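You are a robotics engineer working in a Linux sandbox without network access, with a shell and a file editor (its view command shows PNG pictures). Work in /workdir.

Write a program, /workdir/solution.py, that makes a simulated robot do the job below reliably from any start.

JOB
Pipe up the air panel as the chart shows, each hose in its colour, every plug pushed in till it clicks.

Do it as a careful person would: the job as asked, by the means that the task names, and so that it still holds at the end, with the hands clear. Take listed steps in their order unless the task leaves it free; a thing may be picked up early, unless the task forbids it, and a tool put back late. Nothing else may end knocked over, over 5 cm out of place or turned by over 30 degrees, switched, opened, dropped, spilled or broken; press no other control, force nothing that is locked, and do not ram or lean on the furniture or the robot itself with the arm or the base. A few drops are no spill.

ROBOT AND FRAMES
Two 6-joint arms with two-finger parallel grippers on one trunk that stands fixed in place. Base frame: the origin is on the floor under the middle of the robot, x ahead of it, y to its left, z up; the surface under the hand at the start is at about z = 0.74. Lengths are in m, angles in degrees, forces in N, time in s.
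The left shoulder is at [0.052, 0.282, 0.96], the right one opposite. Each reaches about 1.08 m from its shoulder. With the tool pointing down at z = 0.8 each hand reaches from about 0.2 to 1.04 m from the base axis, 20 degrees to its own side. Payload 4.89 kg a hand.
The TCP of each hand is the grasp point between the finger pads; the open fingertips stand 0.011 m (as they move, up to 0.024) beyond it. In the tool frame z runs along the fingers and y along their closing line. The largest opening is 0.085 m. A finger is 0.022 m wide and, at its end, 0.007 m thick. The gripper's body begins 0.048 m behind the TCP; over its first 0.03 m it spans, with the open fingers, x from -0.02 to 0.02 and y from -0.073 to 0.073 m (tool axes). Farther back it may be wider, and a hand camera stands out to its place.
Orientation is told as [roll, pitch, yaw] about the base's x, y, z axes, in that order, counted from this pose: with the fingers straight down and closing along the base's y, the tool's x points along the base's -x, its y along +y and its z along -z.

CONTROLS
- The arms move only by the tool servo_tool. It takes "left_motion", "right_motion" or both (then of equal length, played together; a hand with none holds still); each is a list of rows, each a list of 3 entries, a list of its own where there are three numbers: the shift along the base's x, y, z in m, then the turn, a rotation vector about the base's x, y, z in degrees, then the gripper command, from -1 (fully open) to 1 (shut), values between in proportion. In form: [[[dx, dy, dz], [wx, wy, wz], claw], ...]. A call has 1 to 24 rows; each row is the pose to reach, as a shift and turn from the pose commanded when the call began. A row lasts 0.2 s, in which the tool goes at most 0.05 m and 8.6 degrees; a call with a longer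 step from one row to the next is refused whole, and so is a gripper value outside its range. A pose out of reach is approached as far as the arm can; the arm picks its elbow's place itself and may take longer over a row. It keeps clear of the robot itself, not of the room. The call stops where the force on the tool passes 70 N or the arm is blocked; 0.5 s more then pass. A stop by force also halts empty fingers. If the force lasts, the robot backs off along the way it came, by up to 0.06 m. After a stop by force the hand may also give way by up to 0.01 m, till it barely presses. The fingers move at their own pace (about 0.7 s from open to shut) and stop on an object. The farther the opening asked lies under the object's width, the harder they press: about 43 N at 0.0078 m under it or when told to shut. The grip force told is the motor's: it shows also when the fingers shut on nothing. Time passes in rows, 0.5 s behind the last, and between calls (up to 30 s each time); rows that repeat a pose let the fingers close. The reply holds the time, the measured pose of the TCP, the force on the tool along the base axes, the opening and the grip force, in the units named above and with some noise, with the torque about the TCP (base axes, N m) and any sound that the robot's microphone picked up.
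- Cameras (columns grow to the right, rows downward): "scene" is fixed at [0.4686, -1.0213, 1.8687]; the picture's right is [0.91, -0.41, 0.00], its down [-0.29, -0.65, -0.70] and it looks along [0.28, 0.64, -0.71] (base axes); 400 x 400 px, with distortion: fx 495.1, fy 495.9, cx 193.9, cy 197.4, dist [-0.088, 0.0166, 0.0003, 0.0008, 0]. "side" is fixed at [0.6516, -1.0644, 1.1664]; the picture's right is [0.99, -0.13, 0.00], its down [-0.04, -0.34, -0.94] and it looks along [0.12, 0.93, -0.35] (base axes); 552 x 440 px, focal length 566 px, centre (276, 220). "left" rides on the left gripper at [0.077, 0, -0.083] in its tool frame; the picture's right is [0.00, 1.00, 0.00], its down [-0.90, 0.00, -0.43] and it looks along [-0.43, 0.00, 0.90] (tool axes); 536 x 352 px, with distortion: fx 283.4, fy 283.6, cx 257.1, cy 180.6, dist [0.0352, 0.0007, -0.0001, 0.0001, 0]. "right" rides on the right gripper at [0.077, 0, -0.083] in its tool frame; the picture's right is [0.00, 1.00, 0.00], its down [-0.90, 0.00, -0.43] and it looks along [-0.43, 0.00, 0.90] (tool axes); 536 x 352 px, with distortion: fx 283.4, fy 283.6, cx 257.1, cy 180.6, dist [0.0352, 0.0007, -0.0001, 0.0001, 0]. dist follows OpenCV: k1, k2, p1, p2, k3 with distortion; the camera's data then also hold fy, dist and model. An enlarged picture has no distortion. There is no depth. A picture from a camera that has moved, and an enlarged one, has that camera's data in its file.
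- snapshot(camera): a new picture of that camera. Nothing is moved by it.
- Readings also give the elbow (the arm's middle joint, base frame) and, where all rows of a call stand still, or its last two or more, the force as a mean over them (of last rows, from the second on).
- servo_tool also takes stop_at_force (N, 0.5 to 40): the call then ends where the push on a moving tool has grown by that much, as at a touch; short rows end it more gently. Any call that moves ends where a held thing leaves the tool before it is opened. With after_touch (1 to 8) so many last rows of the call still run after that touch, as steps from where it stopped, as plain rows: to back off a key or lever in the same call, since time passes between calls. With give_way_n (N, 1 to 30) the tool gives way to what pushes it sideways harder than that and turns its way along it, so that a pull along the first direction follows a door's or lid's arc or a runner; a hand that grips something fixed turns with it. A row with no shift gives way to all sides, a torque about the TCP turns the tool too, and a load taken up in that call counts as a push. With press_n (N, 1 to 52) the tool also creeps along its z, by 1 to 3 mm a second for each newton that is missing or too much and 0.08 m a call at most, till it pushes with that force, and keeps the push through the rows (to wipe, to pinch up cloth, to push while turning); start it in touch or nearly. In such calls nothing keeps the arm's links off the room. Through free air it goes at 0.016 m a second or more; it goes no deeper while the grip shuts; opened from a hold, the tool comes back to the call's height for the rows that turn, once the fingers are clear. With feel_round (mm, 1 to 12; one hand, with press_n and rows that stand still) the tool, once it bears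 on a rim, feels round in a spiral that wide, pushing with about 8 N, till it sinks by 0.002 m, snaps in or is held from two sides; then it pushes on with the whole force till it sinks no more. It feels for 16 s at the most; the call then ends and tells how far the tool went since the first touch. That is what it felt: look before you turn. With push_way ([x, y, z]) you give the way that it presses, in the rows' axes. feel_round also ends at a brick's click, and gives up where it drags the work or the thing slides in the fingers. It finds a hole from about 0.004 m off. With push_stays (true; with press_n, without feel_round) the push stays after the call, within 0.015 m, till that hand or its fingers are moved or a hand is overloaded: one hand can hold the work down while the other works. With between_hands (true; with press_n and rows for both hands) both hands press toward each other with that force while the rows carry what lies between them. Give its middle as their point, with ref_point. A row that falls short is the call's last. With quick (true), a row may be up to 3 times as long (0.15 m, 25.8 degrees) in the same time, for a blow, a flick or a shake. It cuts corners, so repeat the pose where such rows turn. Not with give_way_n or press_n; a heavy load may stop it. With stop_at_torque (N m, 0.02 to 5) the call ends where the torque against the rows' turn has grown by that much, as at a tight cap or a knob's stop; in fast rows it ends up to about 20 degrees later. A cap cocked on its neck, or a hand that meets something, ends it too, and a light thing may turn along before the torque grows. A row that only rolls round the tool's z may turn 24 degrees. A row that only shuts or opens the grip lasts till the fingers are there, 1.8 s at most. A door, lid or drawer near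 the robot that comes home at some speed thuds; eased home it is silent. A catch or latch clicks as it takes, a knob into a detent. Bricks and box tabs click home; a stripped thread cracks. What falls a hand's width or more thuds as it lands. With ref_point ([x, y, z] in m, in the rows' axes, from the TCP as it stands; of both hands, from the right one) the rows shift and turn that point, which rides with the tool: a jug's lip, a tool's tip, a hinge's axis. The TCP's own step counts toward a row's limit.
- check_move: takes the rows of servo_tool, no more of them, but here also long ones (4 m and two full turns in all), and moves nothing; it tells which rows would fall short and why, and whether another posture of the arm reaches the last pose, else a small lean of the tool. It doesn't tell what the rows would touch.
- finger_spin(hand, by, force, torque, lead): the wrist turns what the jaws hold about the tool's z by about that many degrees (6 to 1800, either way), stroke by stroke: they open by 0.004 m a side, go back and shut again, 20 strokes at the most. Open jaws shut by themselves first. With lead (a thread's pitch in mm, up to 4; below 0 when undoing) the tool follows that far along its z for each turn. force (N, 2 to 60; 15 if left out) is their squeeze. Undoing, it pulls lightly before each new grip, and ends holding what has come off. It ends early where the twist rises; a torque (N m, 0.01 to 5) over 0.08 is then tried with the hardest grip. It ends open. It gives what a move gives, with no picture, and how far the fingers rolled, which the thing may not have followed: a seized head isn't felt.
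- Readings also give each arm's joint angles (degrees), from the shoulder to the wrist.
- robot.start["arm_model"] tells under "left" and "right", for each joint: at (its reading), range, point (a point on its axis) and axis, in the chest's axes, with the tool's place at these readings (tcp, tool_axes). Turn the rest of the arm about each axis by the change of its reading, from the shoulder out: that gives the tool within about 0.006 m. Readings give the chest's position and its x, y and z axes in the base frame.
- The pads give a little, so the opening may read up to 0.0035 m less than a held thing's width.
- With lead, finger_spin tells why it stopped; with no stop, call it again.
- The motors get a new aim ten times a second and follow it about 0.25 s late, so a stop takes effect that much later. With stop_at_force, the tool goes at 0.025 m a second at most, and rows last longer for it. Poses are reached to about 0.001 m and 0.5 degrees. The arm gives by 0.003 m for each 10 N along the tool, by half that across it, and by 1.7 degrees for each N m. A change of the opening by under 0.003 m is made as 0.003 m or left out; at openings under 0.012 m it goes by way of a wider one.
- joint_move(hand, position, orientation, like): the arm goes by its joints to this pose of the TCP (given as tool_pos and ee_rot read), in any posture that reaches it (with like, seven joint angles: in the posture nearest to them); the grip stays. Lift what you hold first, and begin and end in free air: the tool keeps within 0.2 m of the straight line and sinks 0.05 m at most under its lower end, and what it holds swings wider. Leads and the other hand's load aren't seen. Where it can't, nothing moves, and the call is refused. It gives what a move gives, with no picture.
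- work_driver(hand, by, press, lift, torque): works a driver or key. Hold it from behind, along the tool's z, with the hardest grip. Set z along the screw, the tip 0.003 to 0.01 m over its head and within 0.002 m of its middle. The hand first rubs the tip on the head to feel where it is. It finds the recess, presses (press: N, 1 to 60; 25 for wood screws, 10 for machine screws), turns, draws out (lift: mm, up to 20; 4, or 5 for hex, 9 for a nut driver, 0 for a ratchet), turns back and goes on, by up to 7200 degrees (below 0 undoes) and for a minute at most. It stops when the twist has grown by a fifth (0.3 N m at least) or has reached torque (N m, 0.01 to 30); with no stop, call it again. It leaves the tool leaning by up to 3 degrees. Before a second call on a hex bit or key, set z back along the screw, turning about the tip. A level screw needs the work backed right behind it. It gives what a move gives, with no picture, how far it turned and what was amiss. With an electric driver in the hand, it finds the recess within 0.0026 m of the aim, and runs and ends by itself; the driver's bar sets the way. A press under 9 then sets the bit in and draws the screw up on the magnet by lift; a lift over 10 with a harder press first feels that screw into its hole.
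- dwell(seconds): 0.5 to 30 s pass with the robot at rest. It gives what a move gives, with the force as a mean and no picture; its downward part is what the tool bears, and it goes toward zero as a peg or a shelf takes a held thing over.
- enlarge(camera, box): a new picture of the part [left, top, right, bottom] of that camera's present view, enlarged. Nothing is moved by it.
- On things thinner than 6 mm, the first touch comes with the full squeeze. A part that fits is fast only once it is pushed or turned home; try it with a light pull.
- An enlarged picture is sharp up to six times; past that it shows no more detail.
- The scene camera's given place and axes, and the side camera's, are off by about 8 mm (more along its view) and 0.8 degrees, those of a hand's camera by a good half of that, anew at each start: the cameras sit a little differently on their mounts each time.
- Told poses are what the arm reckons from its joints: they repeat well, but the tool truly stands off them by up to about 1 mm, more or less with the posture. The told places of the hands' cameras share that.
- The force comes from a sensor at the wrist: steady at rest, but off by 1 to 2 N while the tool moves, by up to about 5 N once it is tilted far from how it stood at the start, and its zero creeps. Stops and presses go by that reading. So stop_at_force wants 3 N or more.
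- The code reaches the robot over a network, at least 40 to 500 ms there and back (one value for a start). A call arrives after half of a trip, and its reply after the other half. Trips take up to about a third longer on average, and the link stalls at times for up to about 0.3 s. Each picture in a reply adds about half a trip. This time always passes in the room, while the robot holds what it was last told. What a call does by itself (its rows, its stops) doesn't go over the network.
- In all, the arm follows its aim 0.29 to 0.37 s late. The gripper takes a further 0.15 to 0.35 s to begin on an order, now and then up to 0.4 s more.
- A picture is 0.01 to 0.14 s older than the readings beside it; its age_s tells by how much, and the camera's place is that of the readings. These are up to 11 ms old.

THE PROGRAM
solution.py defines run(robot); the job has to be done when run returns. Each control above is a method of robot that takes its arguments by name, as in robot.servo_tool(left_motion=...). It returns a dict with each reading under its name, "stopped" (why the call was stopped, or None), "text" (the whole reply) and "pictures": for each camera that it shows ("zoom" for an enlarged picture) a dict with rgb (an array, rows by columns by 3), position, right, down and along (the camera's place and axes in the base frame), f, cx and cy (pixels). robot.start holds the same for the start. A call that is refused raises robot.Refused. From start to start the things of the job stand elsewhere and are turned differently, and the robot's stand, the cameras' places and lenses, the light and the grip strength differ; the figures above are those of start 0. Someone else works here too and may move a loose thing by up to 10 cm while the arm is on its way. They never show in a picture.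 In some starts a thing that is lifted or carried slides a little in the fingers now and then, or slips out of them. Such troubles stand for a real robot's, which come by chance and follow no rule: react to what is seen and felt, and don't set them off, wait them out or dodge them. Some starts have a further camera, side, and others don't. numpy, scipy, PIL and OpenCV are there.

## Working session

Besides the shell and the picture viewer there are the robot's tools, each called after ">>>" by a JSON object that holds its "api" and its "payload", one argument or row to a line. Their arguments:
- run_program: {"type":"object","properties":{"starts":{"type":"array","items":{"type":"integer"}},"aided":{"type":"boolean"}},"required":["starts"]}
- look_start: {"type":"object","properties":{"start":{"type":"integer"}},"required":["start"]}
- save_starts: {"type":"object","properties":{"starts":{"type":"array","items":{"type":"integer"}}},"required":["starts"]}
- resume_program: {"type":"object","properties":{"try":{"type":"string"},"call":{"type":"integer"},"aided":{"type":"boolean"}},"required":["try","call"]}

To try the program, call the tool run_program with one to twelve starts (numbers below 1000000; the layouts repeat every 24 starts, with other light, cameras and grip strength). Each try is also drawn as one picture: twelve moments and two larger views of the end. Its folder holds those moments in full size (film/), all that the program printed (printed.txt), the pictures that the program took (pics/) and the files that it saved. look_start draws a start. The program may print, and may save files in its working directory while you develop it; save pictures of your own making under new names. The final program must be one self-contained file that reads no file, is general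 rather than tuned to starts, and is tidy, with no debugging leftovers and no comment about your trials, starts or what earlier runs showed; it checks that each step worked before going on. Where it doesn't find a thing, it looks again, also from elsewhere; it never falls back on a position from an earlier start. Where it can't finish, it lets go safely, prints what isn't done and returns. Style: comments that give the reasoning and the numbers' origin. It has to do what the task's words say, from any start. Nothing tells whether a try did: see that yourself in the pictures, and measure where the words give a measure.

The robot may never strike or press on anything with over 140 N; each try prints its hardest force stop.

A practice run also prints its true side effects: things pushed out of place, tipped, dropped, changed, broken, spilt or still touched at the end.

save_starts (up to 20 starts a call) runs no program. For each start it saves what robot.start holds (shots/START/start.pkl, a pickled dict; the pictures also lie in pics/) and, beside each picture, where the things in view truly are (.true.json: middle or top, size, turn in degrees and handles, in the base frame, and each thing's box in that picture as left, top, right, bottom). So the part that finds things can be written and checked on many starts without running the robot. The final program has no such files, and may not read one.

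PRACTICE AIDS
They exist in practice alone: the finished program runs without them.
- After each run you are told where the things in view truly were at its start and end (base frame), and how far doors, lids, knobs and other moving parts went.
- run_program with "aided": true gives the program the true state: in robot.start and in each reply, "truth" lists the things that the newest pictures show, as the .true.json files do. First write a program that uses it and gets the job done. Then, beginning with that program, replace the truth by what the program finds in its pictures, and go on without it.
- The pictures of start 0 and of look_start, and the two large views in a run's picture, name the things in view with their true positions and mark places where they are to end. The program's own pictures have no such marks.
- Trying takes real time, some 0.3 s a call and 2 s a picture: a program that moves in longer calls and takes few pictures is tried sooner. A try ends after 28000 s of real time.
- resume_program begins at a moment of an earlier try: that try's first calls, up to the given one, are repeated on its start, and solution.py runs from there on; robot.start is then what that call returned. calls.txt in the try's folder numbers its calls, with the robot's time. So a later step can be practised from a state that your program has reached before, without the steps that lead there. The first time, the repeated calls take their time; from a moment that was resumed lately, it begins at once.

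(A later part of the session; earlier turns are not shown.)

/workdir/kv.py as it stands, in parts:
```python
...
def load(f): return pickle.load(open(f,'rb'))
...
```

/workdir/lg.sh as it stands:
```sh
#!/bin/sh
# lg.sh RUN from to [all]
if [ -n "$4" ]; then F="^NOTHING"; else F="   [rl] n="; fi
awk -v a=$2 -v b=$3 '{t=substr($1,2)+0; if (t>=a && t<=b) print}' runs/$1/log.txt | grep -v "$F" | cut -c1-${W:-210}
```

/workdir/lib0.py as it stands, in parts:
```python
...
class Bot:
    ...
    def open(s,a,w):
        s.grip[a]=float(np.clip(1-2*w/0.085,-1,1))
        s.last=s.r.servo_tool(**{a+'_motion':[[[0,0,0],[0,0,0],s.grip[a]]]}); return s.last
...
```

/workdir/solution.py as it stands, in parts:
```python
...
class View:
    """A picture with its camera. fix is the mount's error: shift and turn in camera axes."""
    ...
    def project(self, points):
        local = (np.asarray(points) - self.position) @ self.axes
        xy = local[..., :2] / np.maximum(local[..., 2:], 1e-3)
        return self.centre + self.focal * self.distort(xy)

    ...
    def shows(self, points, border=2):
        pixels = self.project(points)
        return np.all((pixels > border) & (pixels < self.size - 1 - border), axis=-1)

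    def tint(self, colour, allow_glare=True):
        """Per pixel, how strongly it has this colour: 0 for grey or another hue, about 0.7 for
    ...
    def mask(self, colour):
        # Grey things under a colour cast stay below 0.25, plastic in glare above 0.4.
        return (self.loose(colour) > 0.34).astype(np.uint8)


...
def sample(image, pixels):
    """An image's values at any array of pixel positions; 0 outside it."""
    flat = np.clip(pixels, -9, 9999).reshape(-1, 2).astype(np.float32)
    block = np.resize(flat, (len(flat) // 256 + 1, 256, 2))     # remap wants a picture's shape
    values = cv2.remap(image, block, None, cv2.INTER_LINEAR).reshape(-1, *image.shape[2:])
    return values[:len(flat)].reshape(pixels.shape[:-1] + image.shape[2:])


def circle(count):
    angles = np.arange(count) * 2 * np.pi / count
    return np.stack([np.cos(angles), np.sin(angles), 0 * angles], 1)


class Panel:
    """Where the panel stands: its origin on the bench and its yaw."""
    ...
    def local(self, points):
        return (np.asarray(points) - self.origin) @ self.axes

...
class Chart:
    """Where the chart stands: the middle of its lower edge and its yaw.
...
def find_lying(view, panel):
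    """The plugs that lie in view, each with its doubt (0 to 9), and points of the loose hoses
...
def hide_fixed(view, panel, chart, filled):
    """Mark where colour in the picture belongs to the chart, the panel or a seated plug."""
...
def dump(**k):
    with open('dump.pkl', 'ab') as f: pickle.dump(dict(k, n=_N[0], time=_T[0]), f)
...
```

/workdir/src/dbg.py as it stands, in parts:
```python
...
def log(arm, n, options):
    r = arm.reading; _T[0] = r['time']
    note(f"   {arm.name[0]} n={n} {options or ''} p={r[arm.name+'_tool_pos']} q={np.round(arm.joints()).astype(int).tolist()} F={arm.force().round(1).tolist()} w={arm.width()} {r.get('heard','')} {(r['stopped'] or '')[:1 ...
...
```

```bash
cd /workdir && grep -n -i "orange" runs/019_start21/log.txt | grep -v "   [rl] n=" | head -5; W=230 ./lg.sh 019_start21 0 99999 | grep -n "SETBACK" | head -5; ls; cat sh.sh kv.py
```

```text
18:[28.6] scan [ 0.9566 -0.57    0.7392] [('blue', [0.219, -0.223, 0.006], 89, 6.5, 0.52), ('blue', [0.236, -0.291, 0.006], -78, 6.7, 0.52), ('blue', [0.245, -0.335, 0.007], -82, 0.0, 0.95), ('green', [0.169, -0.478, 0.006], -106, 0.0, 0.97), ('orange', [0.127, -0.451, 0.007], -104, 0.0, 0.97)]
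60:[87.4] scan [ 0.7427 -0.4047  0.7392] [('blue', [0.006, -0.055, 0.012], -163, 6.8, 0.61), ('blue', [0.091, -0.324, 0.007], -86, 0.0, 0.96), ('orange', [0.126, -0.451, 0.006], -104, 0.0, 0.96)]
98:[139.2] scan [ 0.9566 -0.57    0.7392] [('green', [0.169, -0.478, 0.006], -105, 0.0, 0.97), ('orange', [0.127, -0.451, 0.007], -104, 0.0, 0.97)]
138:[197.0] scan [ 0.7427 -0.4477  0.7392] [('blue', [0.059, -0.094, 0.012], -151, 6.7, 0.61), ('green', [0.002, -0.099, 0.012], 16, 7.6, 0.57), ('green', [0.075, -0.361, 0.006], -93, 0.0, 0.97), ('orange', [0.126, -0.451, 0.006], -105, 0.0, 0.96)]
174:[250.9]    pic k037 survey orange
259:[636.1] SETBACK the plug does not show between the fingers
290:[692.5] SETBACK the fingers shut to 27 mm, which is no plug
319:[730.0] SETBACK the plug can't be reached
349:[767.5] SETBACK the plug is not where it was seen
378:[804.1] SETBACK the plug can't be reached
build.sh
e.py
edit.py
ev.py
kv.py
lg.sh
lib0.py
mont.py
pics
runs
sh.sh
shots
solution.py
src
start0
t1.py
t10.py
t11.py
t12.py
t13.py
t14.py
t15.py
t16.py
t17.py
t18.py
t19.py
t2.py
t20.py
t21.py
t22.py
t23.py
t24.py
t25.py
t26.py
t3.py
t4.py
t5.py
t6.py
t7.py
t8.py
t9.py
tmp
tr.py
truth.py
#!/bin/sh
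# sh.sh run cols scale n n n ...
r=$1; c=$2; s=$3; shift; shift; shift; f=""
for n in "$@"; do f="$f $(ls runs/$r/k$(printf %03d $n).pkl)"; done
python3 kv.py tmp/m.png $c $s $f
import pickle,sys,numpy as np,cv2,glob,os
from PIL import Image
def load(f): return pickle.load(open(f,'rb'))
def sheet(ims,cols,scale,out,labels=None):
    W=int(536*scale);H=int(352*scale); rows=(len(ims)+cols-1)//cols
    S=np.zeros((rows*H,cols*W,3),np.uint8)
    for i,im in enumerate(ims):
        im=np.ascontiguousarray(im); k=min(W/im.shape[1],H/im.shape[0]); im=cv2.resize(im,None,fx=k,fy=k,interpolation=cv2.INTER_AREA if k<1 else cv2.INTER_CUBIC)[:H,:W].copy()
        if labels: cv2.putText(im,str(labels[i]),(3,14),0,.45,(255,255,0),1,cv2.LINE_AA)
        S[i//cols*H:i//cols*H+im.shape[0],i%cols*W:i%cols*W+im.shape[1]]=im
    Image.fromarray(S).save(out)
if __name__=='__main__':
    out,cols,scale=sys.argv[1],int(sys.argv[2]),float(sys.argv[3]); fs=sys.argv[4:]
    K=[load(f) for f in fs]
    sheet([k['picture']['rgb'] for k in K],cols,scale,out,[f.split('/')[-2][4:]+' '+os.path.basename(f)[:-4]+' '+k['tag'] for f,k in zip(fs,K)])
```

```bash
cd /workdir && python3 - <<'E'
import json,glob,numpy as np,pickle
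names=set()
for s in range(24):
    fs=glob.glob(f'shots/{s}/pics/*.true.json')
    seen={}; pan=None
    for f in fs:
        t=json.load(open(f)); t=t if isinstance(t,list) else t.get('things',t)
        for x in t:
            names.add(x['name'])
            if 'air hose' in x['name']:
                seen[(x['name'],tuple(x['centre']))]=x
    out=[]
    for (n,c),x in sorted(seen.items(),key=lambda kv:(kv[0][1][1]<-0.15,kv[0][0])):
        cs=np.array(x['corners'])[:,:2]
        out.append(f"{n[0]}({c[1]:+.2f} x{cs[:,0].min():.2f}-{cs[:,0].max():.2f})")
    print(s,' '.join(out))
print(names)
E
W=230 ./lg.sh 019_start21 590 735
```

```text
0 b(+0.15 x0.85-0.86) g(+0.07 x0.87-0.90) o(+0.16 x0.93-0.99) b(-0.32 x0.90-0.91) g(-0.38 x0.95-0.95) o(-0.29 x0.86-0.95)
1 b(+0.16 x0.89-0.91) g(+0.17 x0.95-0.96) o(+0.11 x0.97-0.98) b(-0.32 x0.89-0.95) g(-0.25 x0.95-0.99) o(-0.33 x0.87-0.90)
2 b(+0.11 x0.88-0.90) g(+0.19 x0.83-0.88) o(+0.16 x0.93-0.96) b(-0.36 x0.87-0.89) g(-0.34 x0.93-0.93) o(-0.24 x0.84-0.85)
3 b(+0.15 x0.90-0.90) g(+0.09 x0.87-0.95) o(+0.15 x0.97-0.99) b(-0.40 x0.90-0.93) g(-0.40 x0.97-0.98) o(-0.27 x1.00-1.02)
4 b(+0.01 x0.89-0.92) g(+0.06 x0.87-0.89) o(+0.07 x0.97-1.04) b(-0.34 x0.98-0.98) g(-0.39 x0.96-1.01) o(-0.34 x0.94-0.95)
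5 b(+0.19 x0.89-0.89) g(+0.29 x0.91-0.94) o(+0.24 x0.97-0.99) b(-0.17 x0.98-1.03) g(-0.26 x0.97-1.03) o(-0.29 x0.90-0.91)
6 b(+0.11 x0.89-0.91) g(+0.10 x0.93-0.94) o(+0.21 x0.94-0.98) b(-0.39 x0.93-0.94) g(-0.30 x1.01-1.05) o(-0.31 x0.89-0.90)
7 b(+0.18 x0.95-1.03) g(+0.26 x0.94-1.00) o(+0.20 x1.02-1.08) b(-0.30 x0.91-0.93) g(-0.19 x1.01-1.06) o(-0.22 x0.89-0.93)
8 b(+0.09 x0.90-0.90) g(+0.16 x0.91-0.95) o(+0.10 x0.99-0.99) b(-0.34 x0.95-0.95) g(-0.30 x1.01-1.05) o(-0.28 x0.93-0.94)
9 b(+0.01 x1.00-1.01) g(+0.04 x0.88-0.92) o(+0.08 x1.03-1.05) b(-0.33 x1.05-1.06) g(-0.40 x0.97-0.97) o(-0.36 x0.89-0.90)
10 b(+0.18 x0.86-0.88) g(+0.25 x0.88-0.89) o(+0.17 x0.94-0.99) b(-0.21 x0.89-0.90) g(-0.27 x0.92-0.93) o(-0.23 x0.82-0.85)
11 b(+0.08 x0.85-0.87) g(+0.17 x0.86-0.88) o(+0.10 x0.92-0.96) b(-0.38 x0.89-0.90) g(-0.30 x0.91-0.92) o(-0.31 x0.85-0.86)
12 b(+0.11 x0.83-0.85) g(+0.06 x0.89-0.93) o(+0.20 x0.88-0.98) b(-0.31 x0.90-0.90) g(-0.35 x0.95-1.02) o(-0.29 x0.86-0.86)
13 b(+0.07 x0.86-0.88) g(+0.07 x0.91-0.92) o(+0.12 x0.95-0.98) b(-0.34 x0.89-0.90) g(-0.39 x0.91-0.92) o(-0.34 x0.83-0.84)
14 b(+0.17 x0.92-0.99) g(+0.16 x0.90-0.96) o(+0.27 x1.00-1.03) o(-0.11 x0.91-0.92) b(-0.28 x0.95-0.96) g(-0.22 x1.01-1.03)
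15 b(+0.18 x0.81-0.85) g(+0.20 x0.86-0.91) o(+0.14 x0.93-0.97) b(-0.33 x0.90-0.91) g(-0.40 x0.87-0.87) o(-0.32 x0.84-0.95)
16 b(+0.15 x0.82-0.85) g(+0.05 x0.94-0.96) o(+0.18 x0.89-0.98) b(-0.39 x0.86-0.87) g(-0.39 x0.91-0.96) o(-0.30 x0.90-0.97)
17 b(+0.06 x0.92-0.93) g(+0.15 x0.89-0.91) o(+0.18 x0.95-0.96) b(-0.26 x0.89-1.00) g(-0.43 x0.85-0.92) o(-0.34 x0.91-0.95)
18 b(+0.05 x0.87-0.90) g(-0.03 x0.94-1.02) o(+0.08 x0.97-1.02) b(-0.45 x0.83-0.94) g(-0.39 x0.88-0.94) o(-0.31 x0.96-1.03)
19 b(+0.11 x0.84-0.85) g(+0.03 x0.83-0.84) o(+0.05 x0.89-0.94) b(-0.44 x0.78-0.88) g(-0.43 x0.94-0.96) o(-0.38 x0.90-0.92)
20 b(+0.20 x0.91-0.92) g(+0.20 x0.95-0.95) o(+0.10 x0.97-1.06) b(-0.37 x0.84-0.92) g(-0.29 x0.98-1.02) o(-0.23 x0.91-0.93)
21 b(+0.13 x0.89-0.95) g(+0.06 x0.91-0.93) o(+0.08 x1.00-1.05) b(-0.32 x0.91-0.96) g(-0.47 x0.89-0.97) o(-0.44 x0.85-0.91)
22 b(+0.21 x0.90-0.91) g(+0.15 x0.91-0.95) o(+0.20 x1.02-1.02) b(-0.34 x0.87-0.92) g(-0.18 x0.99-1.01) o(-0.25 x0.99-1.05)
23 b(+0.12 x0.94-0.98) g(+0.21 x0.91-0.93) o(+0.28 x0.89-0.99) b(-0.29 x0.95-0.96) g(-0.35 x0.90-0.99) o(-0.23 x0.91-0.94)
{'orange air hose', 'blue air hose', 'blue plug', 'green plug', 'orange plug', 'green air hose'}
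[594.5] probe 0.0033335094174169466 [-0.7091  0.2086 -3.3335] [-0.2 -0.4  7.1]
[595.9] push 22 -0.012633658065706994 snap 0.0148 31.6
[599.7]    pic k088 seat (1, 'OUT')
[599.7] lift (1, 'OUT') None 0.5
[611.4]    pic k089 survey orange
[611.4] scan [0.9556 0.2698 0.7408] [('orange', [0.342, 0.392, 0.006], 79, 0.0, 0.96)]
[611.4] option [1.0571 0.2418 0.7472] 5.1 (225, -40, False)
[615.0]    pic k090 survey orange
[615.0] scan [ 0.9554 -0.0502  0.7408] [('green', [0.099, -0.02, 0.013], -45, 8.0, 0.55), ('green', [0.125, -0.022, 0.013], -140, 7.5, 0.57), ('orange', [0.284, 0.073, 0.006], -102, 0.0, 0.96)]
[615.0] option [ 0.9997 -0.0777  0.7472] 15.0 None
[619.8]    pic k091 survey orange
[619.8] scan [0.7356 0.3099 0.7408] []
[626.4]    pic k092 close orange
[628.1]    pic k093 close orange
[628.1] pinpoint [1.0586 0.2415 0.7468] 80 -1.0 miss 0.12 behind 0.78 fill 0.88
[628.1] grasp [0.343  0.3918 0.0065] 80 0 moved [ 0.0015 -0.0003  0.    ] 5.1 225 -40 0.038 False
[633.4] down [ 0.0003 -0.      0.0015]
[636.1]    pic k094 held
[636.1] measure 0.0 [-3.9371 -1.8233  8.3048] [ 6.4824 -8.348   2.5723] w 0.0141 behind 0.27
[636.1] SETBACK the plug does not show between the fingers
[636.1]    pic k095 setback
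[647.0]    pic k096 survey orange
[647.0] scan [0.9556 0.2698 0.7408] [('orange', [0.367, 0.395, 0.006], 84, 0.0, 0.97)]
[647.0] option [1.0825 0.2445 0.7472] 17.5 None
[650.6]    pic k097 survey orange
[650.6] scan [ 0.9554 -0.0502  0.7408] [('green', [0.126, -0.023, 0.012], 34, 7.0, 0.6), ('orange', [0.287, 0.082, 0.006], -110, 0.0, 0.96)]
[650.6] option [ 1.0023 -0.0679  0.7472] 15.0 None
[655.2]    pic k098 survey orange
[655.2] scan [0.7356 0.3099 0.7408] []
[659.4]    pic k099 survey orange
[659.4] scan [ 0.7354 -0.0101  0.7408] [('blue', [0.018, -0.007, 0.012], -132, 7.1, 0.59), ('blue', [0.022, 0.101, 0.013], 113, 6.9, 0.61), ('blue', [0.048, 0.16, 0.012], -4, 8.1, 0.54)]
[663.9]    pic k100 survey orange
[663.9] scan [1.1357 0.3997 0.7408] [('blue', [0.61, 0.702, 0.007], -144, 8.5, 0.52), ('orange', [0.367, 0.394, 0.006], 85, 0.0, 0.97)]
[663.9] option [1.0828 0.2439 0.7472] 8.15 (225, -45, False)
[667.1]    pic k101 survey orange
[667.1] scan [0.9158 0.5298 0.7408] []
[672.6]    pic k102 survey orange
[672.6] scan [ 0.9152 -0.3502  0.7408] [('blue', [0.055, -0.218, 0.012], 0, 7.1, 0.59), ('green', [0.095, -0.184, 0.012], -109, 8.1, 0.54), ('green', [0.162, -0.117, 0.007], -167, 5.3, 0.59), ('green', [0.176, -0.112, 0.007], 21, 
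[672.6] option [ 0.8269 -0.4366  0.7535] 23.23 None
[672.6] option [ 0.865  -0.4555  0.7532] 20.96 None
[672.6] option [ 0.9056 -0.4812  0.7474] 22.09 None
[672.6] option [ 0.9337 -0.4942  0.7474] 22.22 None
[672.6] option [ 0.9361 -0.4632  0.7475] 23.25 None
[672.6] option [ 0.9491 -0.4754  0.7474] 23.38 None
[672.6] option [ 0.9706 -0.5033  0.7469] 18.59 None
[679.1]    pic k103 close orange
[682.0]    pic k104 close orange
[682.0] pinpoint [1.0834 0.2443 0.7469] 85 -1.4 miss 0.14 behind 0.78 fill 0.85
[682.0] grasp [0.3678 0.3946 0.0065] 85 0 moved [0.0006 0.0004 0.0001] 5.65 225 -45 0.038 False
[690.8] down [-0.0002 -0.0002 -0.0007]
[692.5] SETBACK the fingers shut to 27 mm, which is no plug
[692.5]    pic k105 setback
[701.6]    pic k106 survey orange
[701.6] scan [0.9556 0.2698 0.7408] [('orange', [0.367, 0.398, 0.006], 79, 0.0, 0.96)]
[701.6] option [1.083  0.2478 0.7472] 20.0 None
[705.0]    pic k107 survey orange
[705.0] scan [ 0.9554 -0.0502  0.7408] [('green', [0.099, -0.018, 0.013], -45, 7.9, 0.55), ('green', [0.122, -0.024, 0.012], 21, 7.0, 0.6), ('orange', [0.288, 0.085, 0.006], -110, 0.0, 0.96)]
[705.0] option [ 1.0031 -0.0657  0.7472] 15.0 None
[708.9]    pic k108 survey orange
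[708.9] scan [0.7356 0.3099 0.7408] []
[712.1]    pic k109 survey orange
[712.1] scan [ 0.7354 -0.0101  0.7408] [('blue', [0.023, -0.006, 0.012], -116, 5.3, 0.58), ('blue', [0.025, 0.101, 0.013], -55, 6.8, 0.61), ('blue', [0.05, 0.159, 0.012], 1, 7.4, 0.58)]
[716.1]    pic k110 survey orange
[716.1] scan [1.1357 0.3997 0.7408] [('blue', [0.609, 0.702, 0.007], -144, 8.1, 0.54), ('blue', [0.616, 0.75, 0.007], 85, 8.9, 0.51), ('orange', [0.367, 0.398, 0.006], 83, 0.0, 0.96)]
[716.1] option [1.0827 0.2474 0.7472] 20.0 None
[718.9]    pic k111 survey orange
[718.9] scan [0.9158 0.5298 0.7408] []
[724.2]    pic k112 survey orange
[724.2] scan [ 0.9152 -0.3502  0.7408] [('blue', [0.055, -0.216, 0.012], 177, 6.4, 0.63), ('green', [0.161, -0.115, 0.007], -164, 5.3, 0.59), ('green', [0.173, -0.111, 0.007], 22, 7.2, 0.59), ('green', [0.206, -0.107, 0.006], 146,
[724.2] option [ 0.8305 -0.4356  0.7535] 22.99 None
[724.2] option [ 0.8545 -0.4456  0.7535] 22.02 None
[724.2] option [ 0.8797 -0.4638  0.7475] 21.44 None
[724.2] option [ 0.9003 -0.4756  0.7474] 22.11 None
[724.2] option [ 0.9357 -0.4909  0.7473] 21.34 None
[724.2] option [ 0.9452 -0.4692  0.7475] 23.25 None
[724.2] option [ 0.969 -0.498  0.747] 19.77 None
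[728.3]    pic k113 close orange
[730.0]    pic k114 close orange
[730.0] pinpoint [ 1.003  -0.0658  0.7476] -109 -0.2 miss 0.15 behind 0.76 fill 0.85
[730.0] SETBACK the plug can't be reached
[730.0]    pic k115 setback
```

```bash
cd /workdir && ./sh.sh 019_start21 3 0.9 89 90 92 94 95 105; W=200 ./lg.sh 019_start21 626 640 all; python3 -c "
import pickle;s=pickle.load(open('shots/21/start.pkl','rb'));print(s['chest position'],s['chest axes'],s['left_tool_pos'])"
```

```text
[626.4]    l n=19  p=[1.0187, 0.3335, 0.8419] q=[-7, 75, 17, 102, 72, 118] F=[0.3, 0.2, -0.1] w=0.0699  
[626.4]    pic k092 close orange
[628.1]    l n=2  p=[0.9755, 0.2739, 0.8423] q=[-4, 64, 40, 115, 73, 122] F=[0.6, 0.6, 0.4] w=0.0699  
[628.1]    pic k093 close orange
[628.1] pinpoint [1.0586 0.2415 0.7468] 80 -1.0 miss 0.12 behind 0.78 fill 0.88
[628.1] grasp [0.343  0.3918 0.0065] 80 0 moved [ 0.0015 -0.0003  0.    ] 5.1 225 -40 0.038 False
[630.8]    l n=3  p=[1.0545, 0.2482, 0.7977] q=[-6, 81, 21, 124, 56, 126] F=[0.2, 0.3, 0.8] w=0.0381  
[631.9]    l n=1  p=[1.0546, 0.2477, 0.7849] q=[-6, 82, 21, 125, 56, 126] F=[1.0, 0.6, 0.5] w=0.0381  
[633.4]    l n=1 {'stop_at_force': 5} p=[1.0543, 0.248, 0.7682] q=[-6, 84, 20, 126, 56, 126] F=[1.0, 0.0, 0.4] w=0.0381  
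[633.4] down [ 0.0003 -0.      0.0015]
[635.1]    l n=1  p=[1.0548, 0.2482, 0.7706] q=[-6, 83, 20, 126, 56, 126] F=[0.7, 0.5, 2.5] w=0.0152  
[636.1]    l n=1  p=[1.055, 0.2478, 0.7871] q=[-6, 82, 20, 125, 56, 126] F=[1.4, 0.5, -0.4] w=0.0141  
[636.1]    pic k094 held
[636.1] measure 0.0 [-3.9371 -1.8233  8.3048] [ 6.4824 -8.348   2.5723] w 0.0141 behind 0.27
[636.1] SETBACK the plug does not show between the fingers
[636.1]    pic k095 setback
[638.8]    l n=13  p=[1.0545, 0.2474, 0.7967] q=[-6, 81, 21, 125, 56, 126] F=[0.6, 0.5, 0.7] w=0.0  stopped in row 1 (left hand): the held thing left the tool; the commanded pose is now the measured o
[-0.0001, -0.0002, 0.9599] [[1.0, 0.0, 0.0], [0.0, 1.0, 0.0], [0.0, 0.0, 1.0]] [0.5446, 0.1323, 1.0589]
```

View /workdir/tmp/m.png

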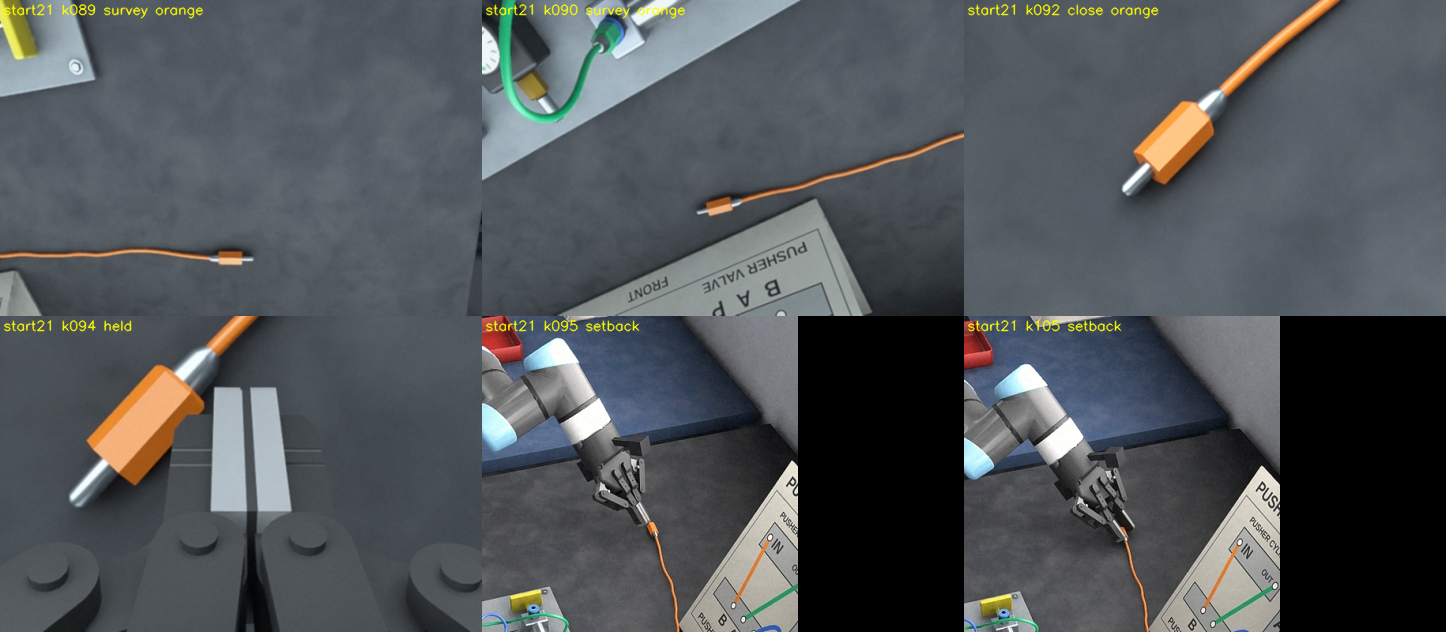

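```bash
cd /workdir && cat > t27.py <<'E'
import glob,re,sys
for d in sorted(sum([glob.glob(f'runs/{p}*/log.txt') for p in sys.argv[1:]],[])):
    L=[l.rstrip() for l in open(d) if not re.search(r'   [rl] n=|   pic',l)]
    for i,l in enumerate(L):
        m=re.search(r'grasp \[(.*?)\] (-?\d+) (-?\d+) moved \[.*?\] ([\d.]+) (-?\d+) (-?\d+) ([\d.]+) (\w+)',l)
        if m and (m[8]=='False'):
            out=''
            for k in L[i+1:i+5]:
                if 'SETBACK' in k: out=k.split('SETBACK')[1];break
                if 'hold' in k: out=k.split(']',1)[1];break
            if 'start20' in d and float(l[1:].split(']')[0])>500: continue
            print(d[5:-8],l.split(']')[0],'at',m[1],'az',m[2],'pitch',m[3],'cost',m[4],'twist',m[5],'tilt',m[6],'|',out)
E
python3 t27.py 013 019
```

```text
013_start14 [144.5 at  0.3184 -0.378   0.0065 az -86 pitch 0 cost 4.51 twist 32 tilt -33 |  hold slant 56 covered 7 past -1.4
013_start4 [657.3 at 0.3744 0.3724 0.0087 az 71 pitch 10 cost 4.58 twist -32 tilt -40 |  the fingers shut to 11 mm, which is no plug
013_start4 [726.3 at 0.378  0.3744 0.0065 az 64 pitch 0 cost 4.51 twist -32 tilt -33 |  hold slant 57 covered 11 past 1.6
013_start7 [161.7 at  0.2877 -0.0283  0.0065 az 101 pitch 0 cost 4.63 twist -32 tilt -45 |  hold slant 45 covered 13 past 0.9
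013_start7 [725.8 at 0.3666 0.3551 0.0065 az 78 pitch 0 cost 5.1 twist -45 tilt -40 |  hold slant 49 covered 8 past -3.0
013_start8 [149.4 at  0.2911 -0.0459  0.0087 az 103 pitch -7 cost 4.51 twist -32 tilt -33 |  hold slant 51 covered 6 past 1.4
013_start8 [875.6 at 0.281  0.3592 0.0065 az 90 pitch 0 cost 3.63 twist 190 tilt -33 |  hold slant -124 covered 14 past -8.6
013_start9 [41.7 at  0.332  -0.3413  0.0065 az -92 pitch 0 cost 4.63 twist 32 tilt -45 |  hold slant 45 covered 12 past -1.7
013_start9 [383.5 at 0.3004 0.3232 0.0065 az 89 pitch 0 cost 5.03 twist 225 tilt -33 |  hold slant -124 covered 5 past -5.4
013_start9 [618.1 at 0.3365 0.3954 0.0065 az 91 pitch 0 cost 4.58 twist 212 tilt -40 |  hold slant -130 covered 3 past -10.6
019_start18 [642.3 at 0.2145 0.2737 0.0065 az 108 pitch 0 cost 3.1 twist 180 tilt -20 |  hold slant -110 covered 20 past -6.2
019_start18 [814.1 at 0.2547 0.3919 0.0049 az 100 pitch 1 cost 3.1 twist 180 tilt -20 |  hold slant -111 covered 21 past -6.3
019_start20 [37.0 at 0.1906 0.085  0.0065 az -92 pitch 0 cost 3.23 twist 180 tilt -33 |  hold slant -123 covered 13 past -8.7
019_start21 [628.1 at 0.343  0.3918 0.0065 az 80 pitch 0 cost 5.1 twist 225 tilt -40 |  the plug does not show between the fingers
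019_start21 [682.0 at 0.3678 0.3946 0.0065 az 85 pitch 0 cost 5.65 twist 225 tilt -45 |  the fingers shut to 27 mm, which is no plug
019_start22 [726.8 at 0.3014 0.4066 0.0065 az 92 pitch 0 cost 4.03 twist 200 tilt -33 |  hold slant -122 covered 10 past -10.0
```

```bash
cd /workdir && W=330 ./lg.sh 019_start20 20 40 | grep -v "   pic"; grep -n "grasp \[" runs/019_start20/log.txt | sed -n 8,22p | cut -c1-150; grep -n "pic k" runs/019_start20/log.txt | grep -n "survey blue" | sed -n 1,14p
```

```text
[26.9] scan [ 0.9546 -0.4709  0.7391] [('green', [0.312, -0.401, 0.006], -84, 0.0, 0.94), ('orange', [0.21, -0.343, 0.006], -87, 0.0, 0.97)]
[29.9] scan [ 0.9549 -0.1509  0.7391] [('blue', [0.191, 0.085, 0.006], 87, 2.0, 0.97), ('blue', [0.214, -0.168, 0.006], 77, 0.0, 0.97), ('green', [0.233, 0.086, 0.006], -95, 0.0, 0.97), ('green', [0.265, -0.081, 0.006], 99, 0.0, 0.96), ('orange', [0.196, -0.019, 0.006], 92, 0.0, 0.97), ('orange', [0.245, -0.005, 0.006], -110, 0.
[29.9] option [0.9062 0.0336 0.7456] 2.0 (0, -45, True)
[29.9] option [ 0.929  -0.2192  0.7456] 5.3 (0, 0, False)
[37.0] pinpoint [0.9058 0.0341 0.7446] 88 1.2 miss 0.21 behind -0.69 fill 0.88
[37.0] grasp [0.1906 0.085  0.0065] -92 0 moved [-0.0004  0.0005  0.0001] 3.23 180 -33 0.025 False
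329:[432.0] grasp [ 0.0652 -0.3986  0.0065] -100 0 moved [0.0001 0.0005 0.    ] 0.13 0 -45 0.025 True
482:[594.2] grasp [0.3083 0.7151 0.0086] 24 -24 moved [-0.0218  0.009   0.0022] 6.1 20 0 0.032 False
597:[691.9] grasp [ 0.2418  0.7109 -0.0001] -18 26 moved [-0.0043  0.0022 -0.0067] 5.3 0 -45 0.025 True
664:[747.5] grasp [ 0.175   0.8008 -0.002 ] -131 -9 moved [ 0.0012  0.0069 -0.0086] 5.57 225 -40 0.038 False
729:[798.9] grasp [0.1299 0.7371 0.0057] 104 17 moved [-0.0236  0.0261 -0.0007] 6.3 20 -45 0.032 True
794:[853.5] grasp [0.3332 0.7125 0.0057] -5 -12 moved [-0.0279  0.018  -0.001 ] 6.3 0 -45 0.025 True
861:[909.9] grasp [0.2046 0.7346 0.0023] -115 -24 moved [ 0.0009  0.0008 -0.0042] 9.1 200 -40 0.032 False
929:[963.2] grasp [0.2049 0.8498 0.0046] 52 22 moved [-0.0053  0.0276 -0.0018] 7.3 0 -45 0.02 True
996:[1023.1] grasp [ 0.2415  0.7111 -0.0012] -16 25 moved [-0.0068  0.0029 -0.0078] 5.8 0 -45 0.025 True
1126:[1126.8] grasp [0.307  0.716  0.0097] 26 -34 moved [-0.0255  0.0117  0.0032] 4.85 212 -20 0.035 False
1254:[1227.0] grasp [0.3076 0.7903 0.0059] -149 27 moved [ 0.0017 -0.0016 -0.0005] 9.4 190 -20 0.029 False
1394:[1346.5] grasp [0.2401 0.4103 0.0065] 88 0 moved [0.0006 0.0001 0.    ] 0.3 0 -40 0.025 True
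1434:[1402.5] grasp [0.0754 0.3618 0.0065] 94 0 moved [ 0.0001 -0.0001  0.    ] 0.0 0 -45 0.025 True
1481:[1473.9] grasp [0.3555 0.2993 0.0065] 69 0 moved [ 0.0019 -0.0005  0.    ] 5.1 -45 -40 0.038 False
1508:[1520.7] grasp [0.0153 0.3731 0.0065] -158 0 moved [ 0.0005  0.0003 -0.    ] 0.0 0 -45 0.025 True
7:17:[26.9]    pic k007 survey blue
8:20:[29.9]    pic k008 survey blue
12:47:[76.5]    pic k012 survey blue
81:372:[514.0]    pic k081 survey blue
82:375:[518.3]    pic k082 survey blue
83:378:[522.8]    pic k083 survey blue
84:381:[526.9]    pic k084 survey blue
85:384:[531.6]    pic k085 survey blue
86:397:[535.1]    pic k086 survey blue
87:418:[546.0]    pic k087 survey blue
91:433:[561.6]    pic k091 survey blue
92:436:[565.8]    pic k092 survey blue
93:439:[569.2]    pic k093 survey blue
94:442:[572.5]    pic k094 survey blue
```

```bash
cd /workdir && ./sh.sh 019_start20 3 0.9 7 8 81 82 85 86
```

```text
(no output)
```

View /workdir/tmp/m.png

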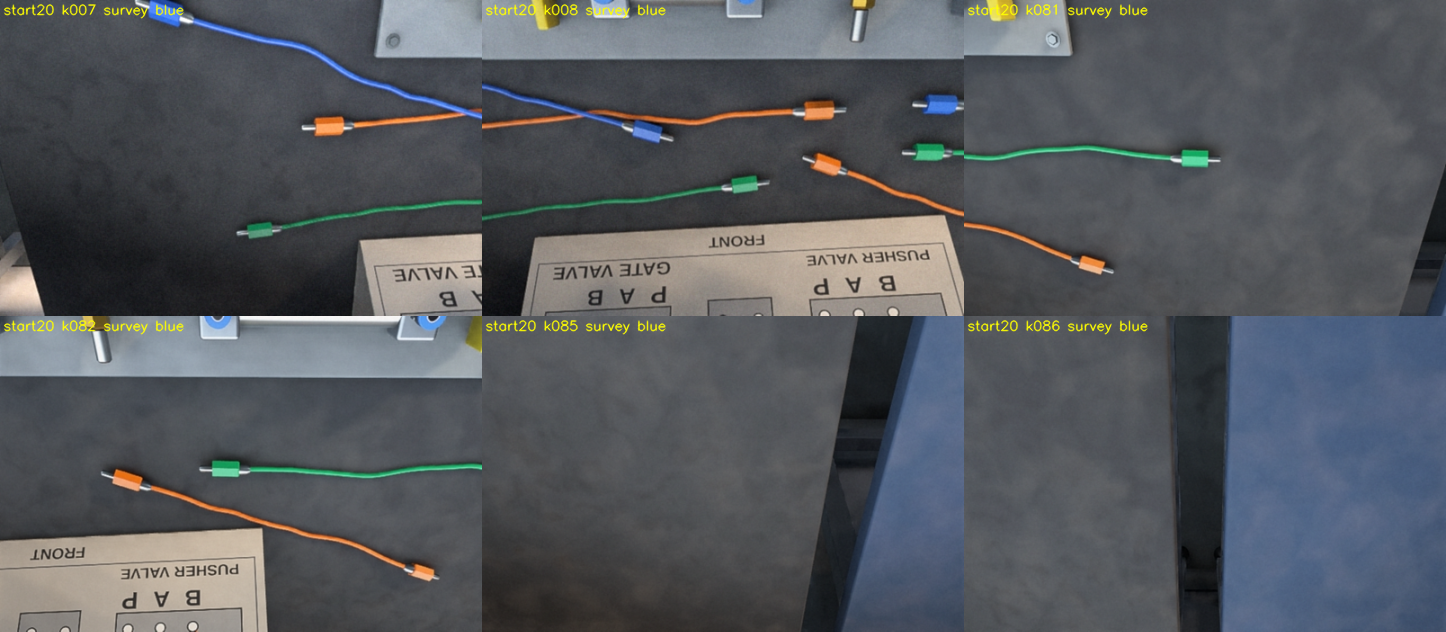

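```bash
cd /workdir && cat > t28.py <<'E'
import glob,sys,pickle,numpy as np,cv2
from multiprocessing import Pool
import solution as S
S.note=lambda *a:None
def dumps(d):
    D=[]
    with open(d+'/dump.pkl','rb') as f:
        while True:
            try: D.append(pickle.load(f))
            except EOFError: return D
def one(d):
    D=dumps(d); out=[]
    cal={x['arm']:S.Panel(x['origin'],x['yaw']) for x in D if x['kind']=='cal'}
    ch=[S.Chart(x['origin'],x['yaw']) for x in D if x['kind']=='chart'][0]
    for f in sorted(glob.glob(d+'/k*.pkl'))[:130]:
        k=pickle.load(open(f,'rb'))
        if not k['tag'].startswith('survey'): continue
        P=cal[k['arm']]; v=S.hide_fixed(S.View(k['picture'],k['fix']),P,ch,{})
        plugs,_=S.find_lying(v,P)
        for p in plugs:
            u,w,_=P.local(p.centre)
            if u<0.17 and abs(w)<0.32: continue
            ring=np.concatenate([p.centre+r*S.circle(36) for r in (0.022,0.028,0.034)])
            ok=v.shows(ring)
            out.append((abs(w)>0.65,p.score,S.sample(v.mask(p.colour).astype(np.float32),v.project(ring))[ok].mean(),np.median(S.sample(v.tint(p.colour),v.project(ring))[ok]),p.colour,f))
    return out
if __name__=='__main__':
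    R=sum(Pool(8).map(one,glob.glob('runs/019_*')),[])
    for name,sel in (('false',[r for r in R if r[0]]),('real',[r for r in R if not r[0] and r[1]>0.8]),('weak',[r for r in R if not r[0] and r[1]<=0.8])):
        a=np.array([r[1:4] for r in sel]); print(name,len(a)); print(np.quantile(a,[0,.05,.25,.5,.75,.95,1],axis=0).round(2).T)
E
nproc; time python3 t28.py
```

```text
2
false 145
[[0.5  0.52 0.58 0.63 0.66 0.75 0.91]
 [0.03 0.08 0.15 0.26 0.33 0.48 0.57]
 [0.   0.29 0.31 0.32 0.33 0.34 0.35]]
real 273
[[0.85 0.93 0.95 0.96 0.97 0.97 0.98]
 [0.   0.02 0.02 0.02 0.03 0.04 0.11]
 [0.   0.   0.   0.   0.   0.11 0.15]]
weak 122
[[0.5  0.5  0.52 0.54 0.57 0.7  0.74]
 [0.02 0.06 0.09 0.1  0.12 0.24 0.33]
 [0.   0.   0.   0.   0.   0.11 0.12]]
real	1m1.270s
user	1m52.535s
sys	0m2.332s
```

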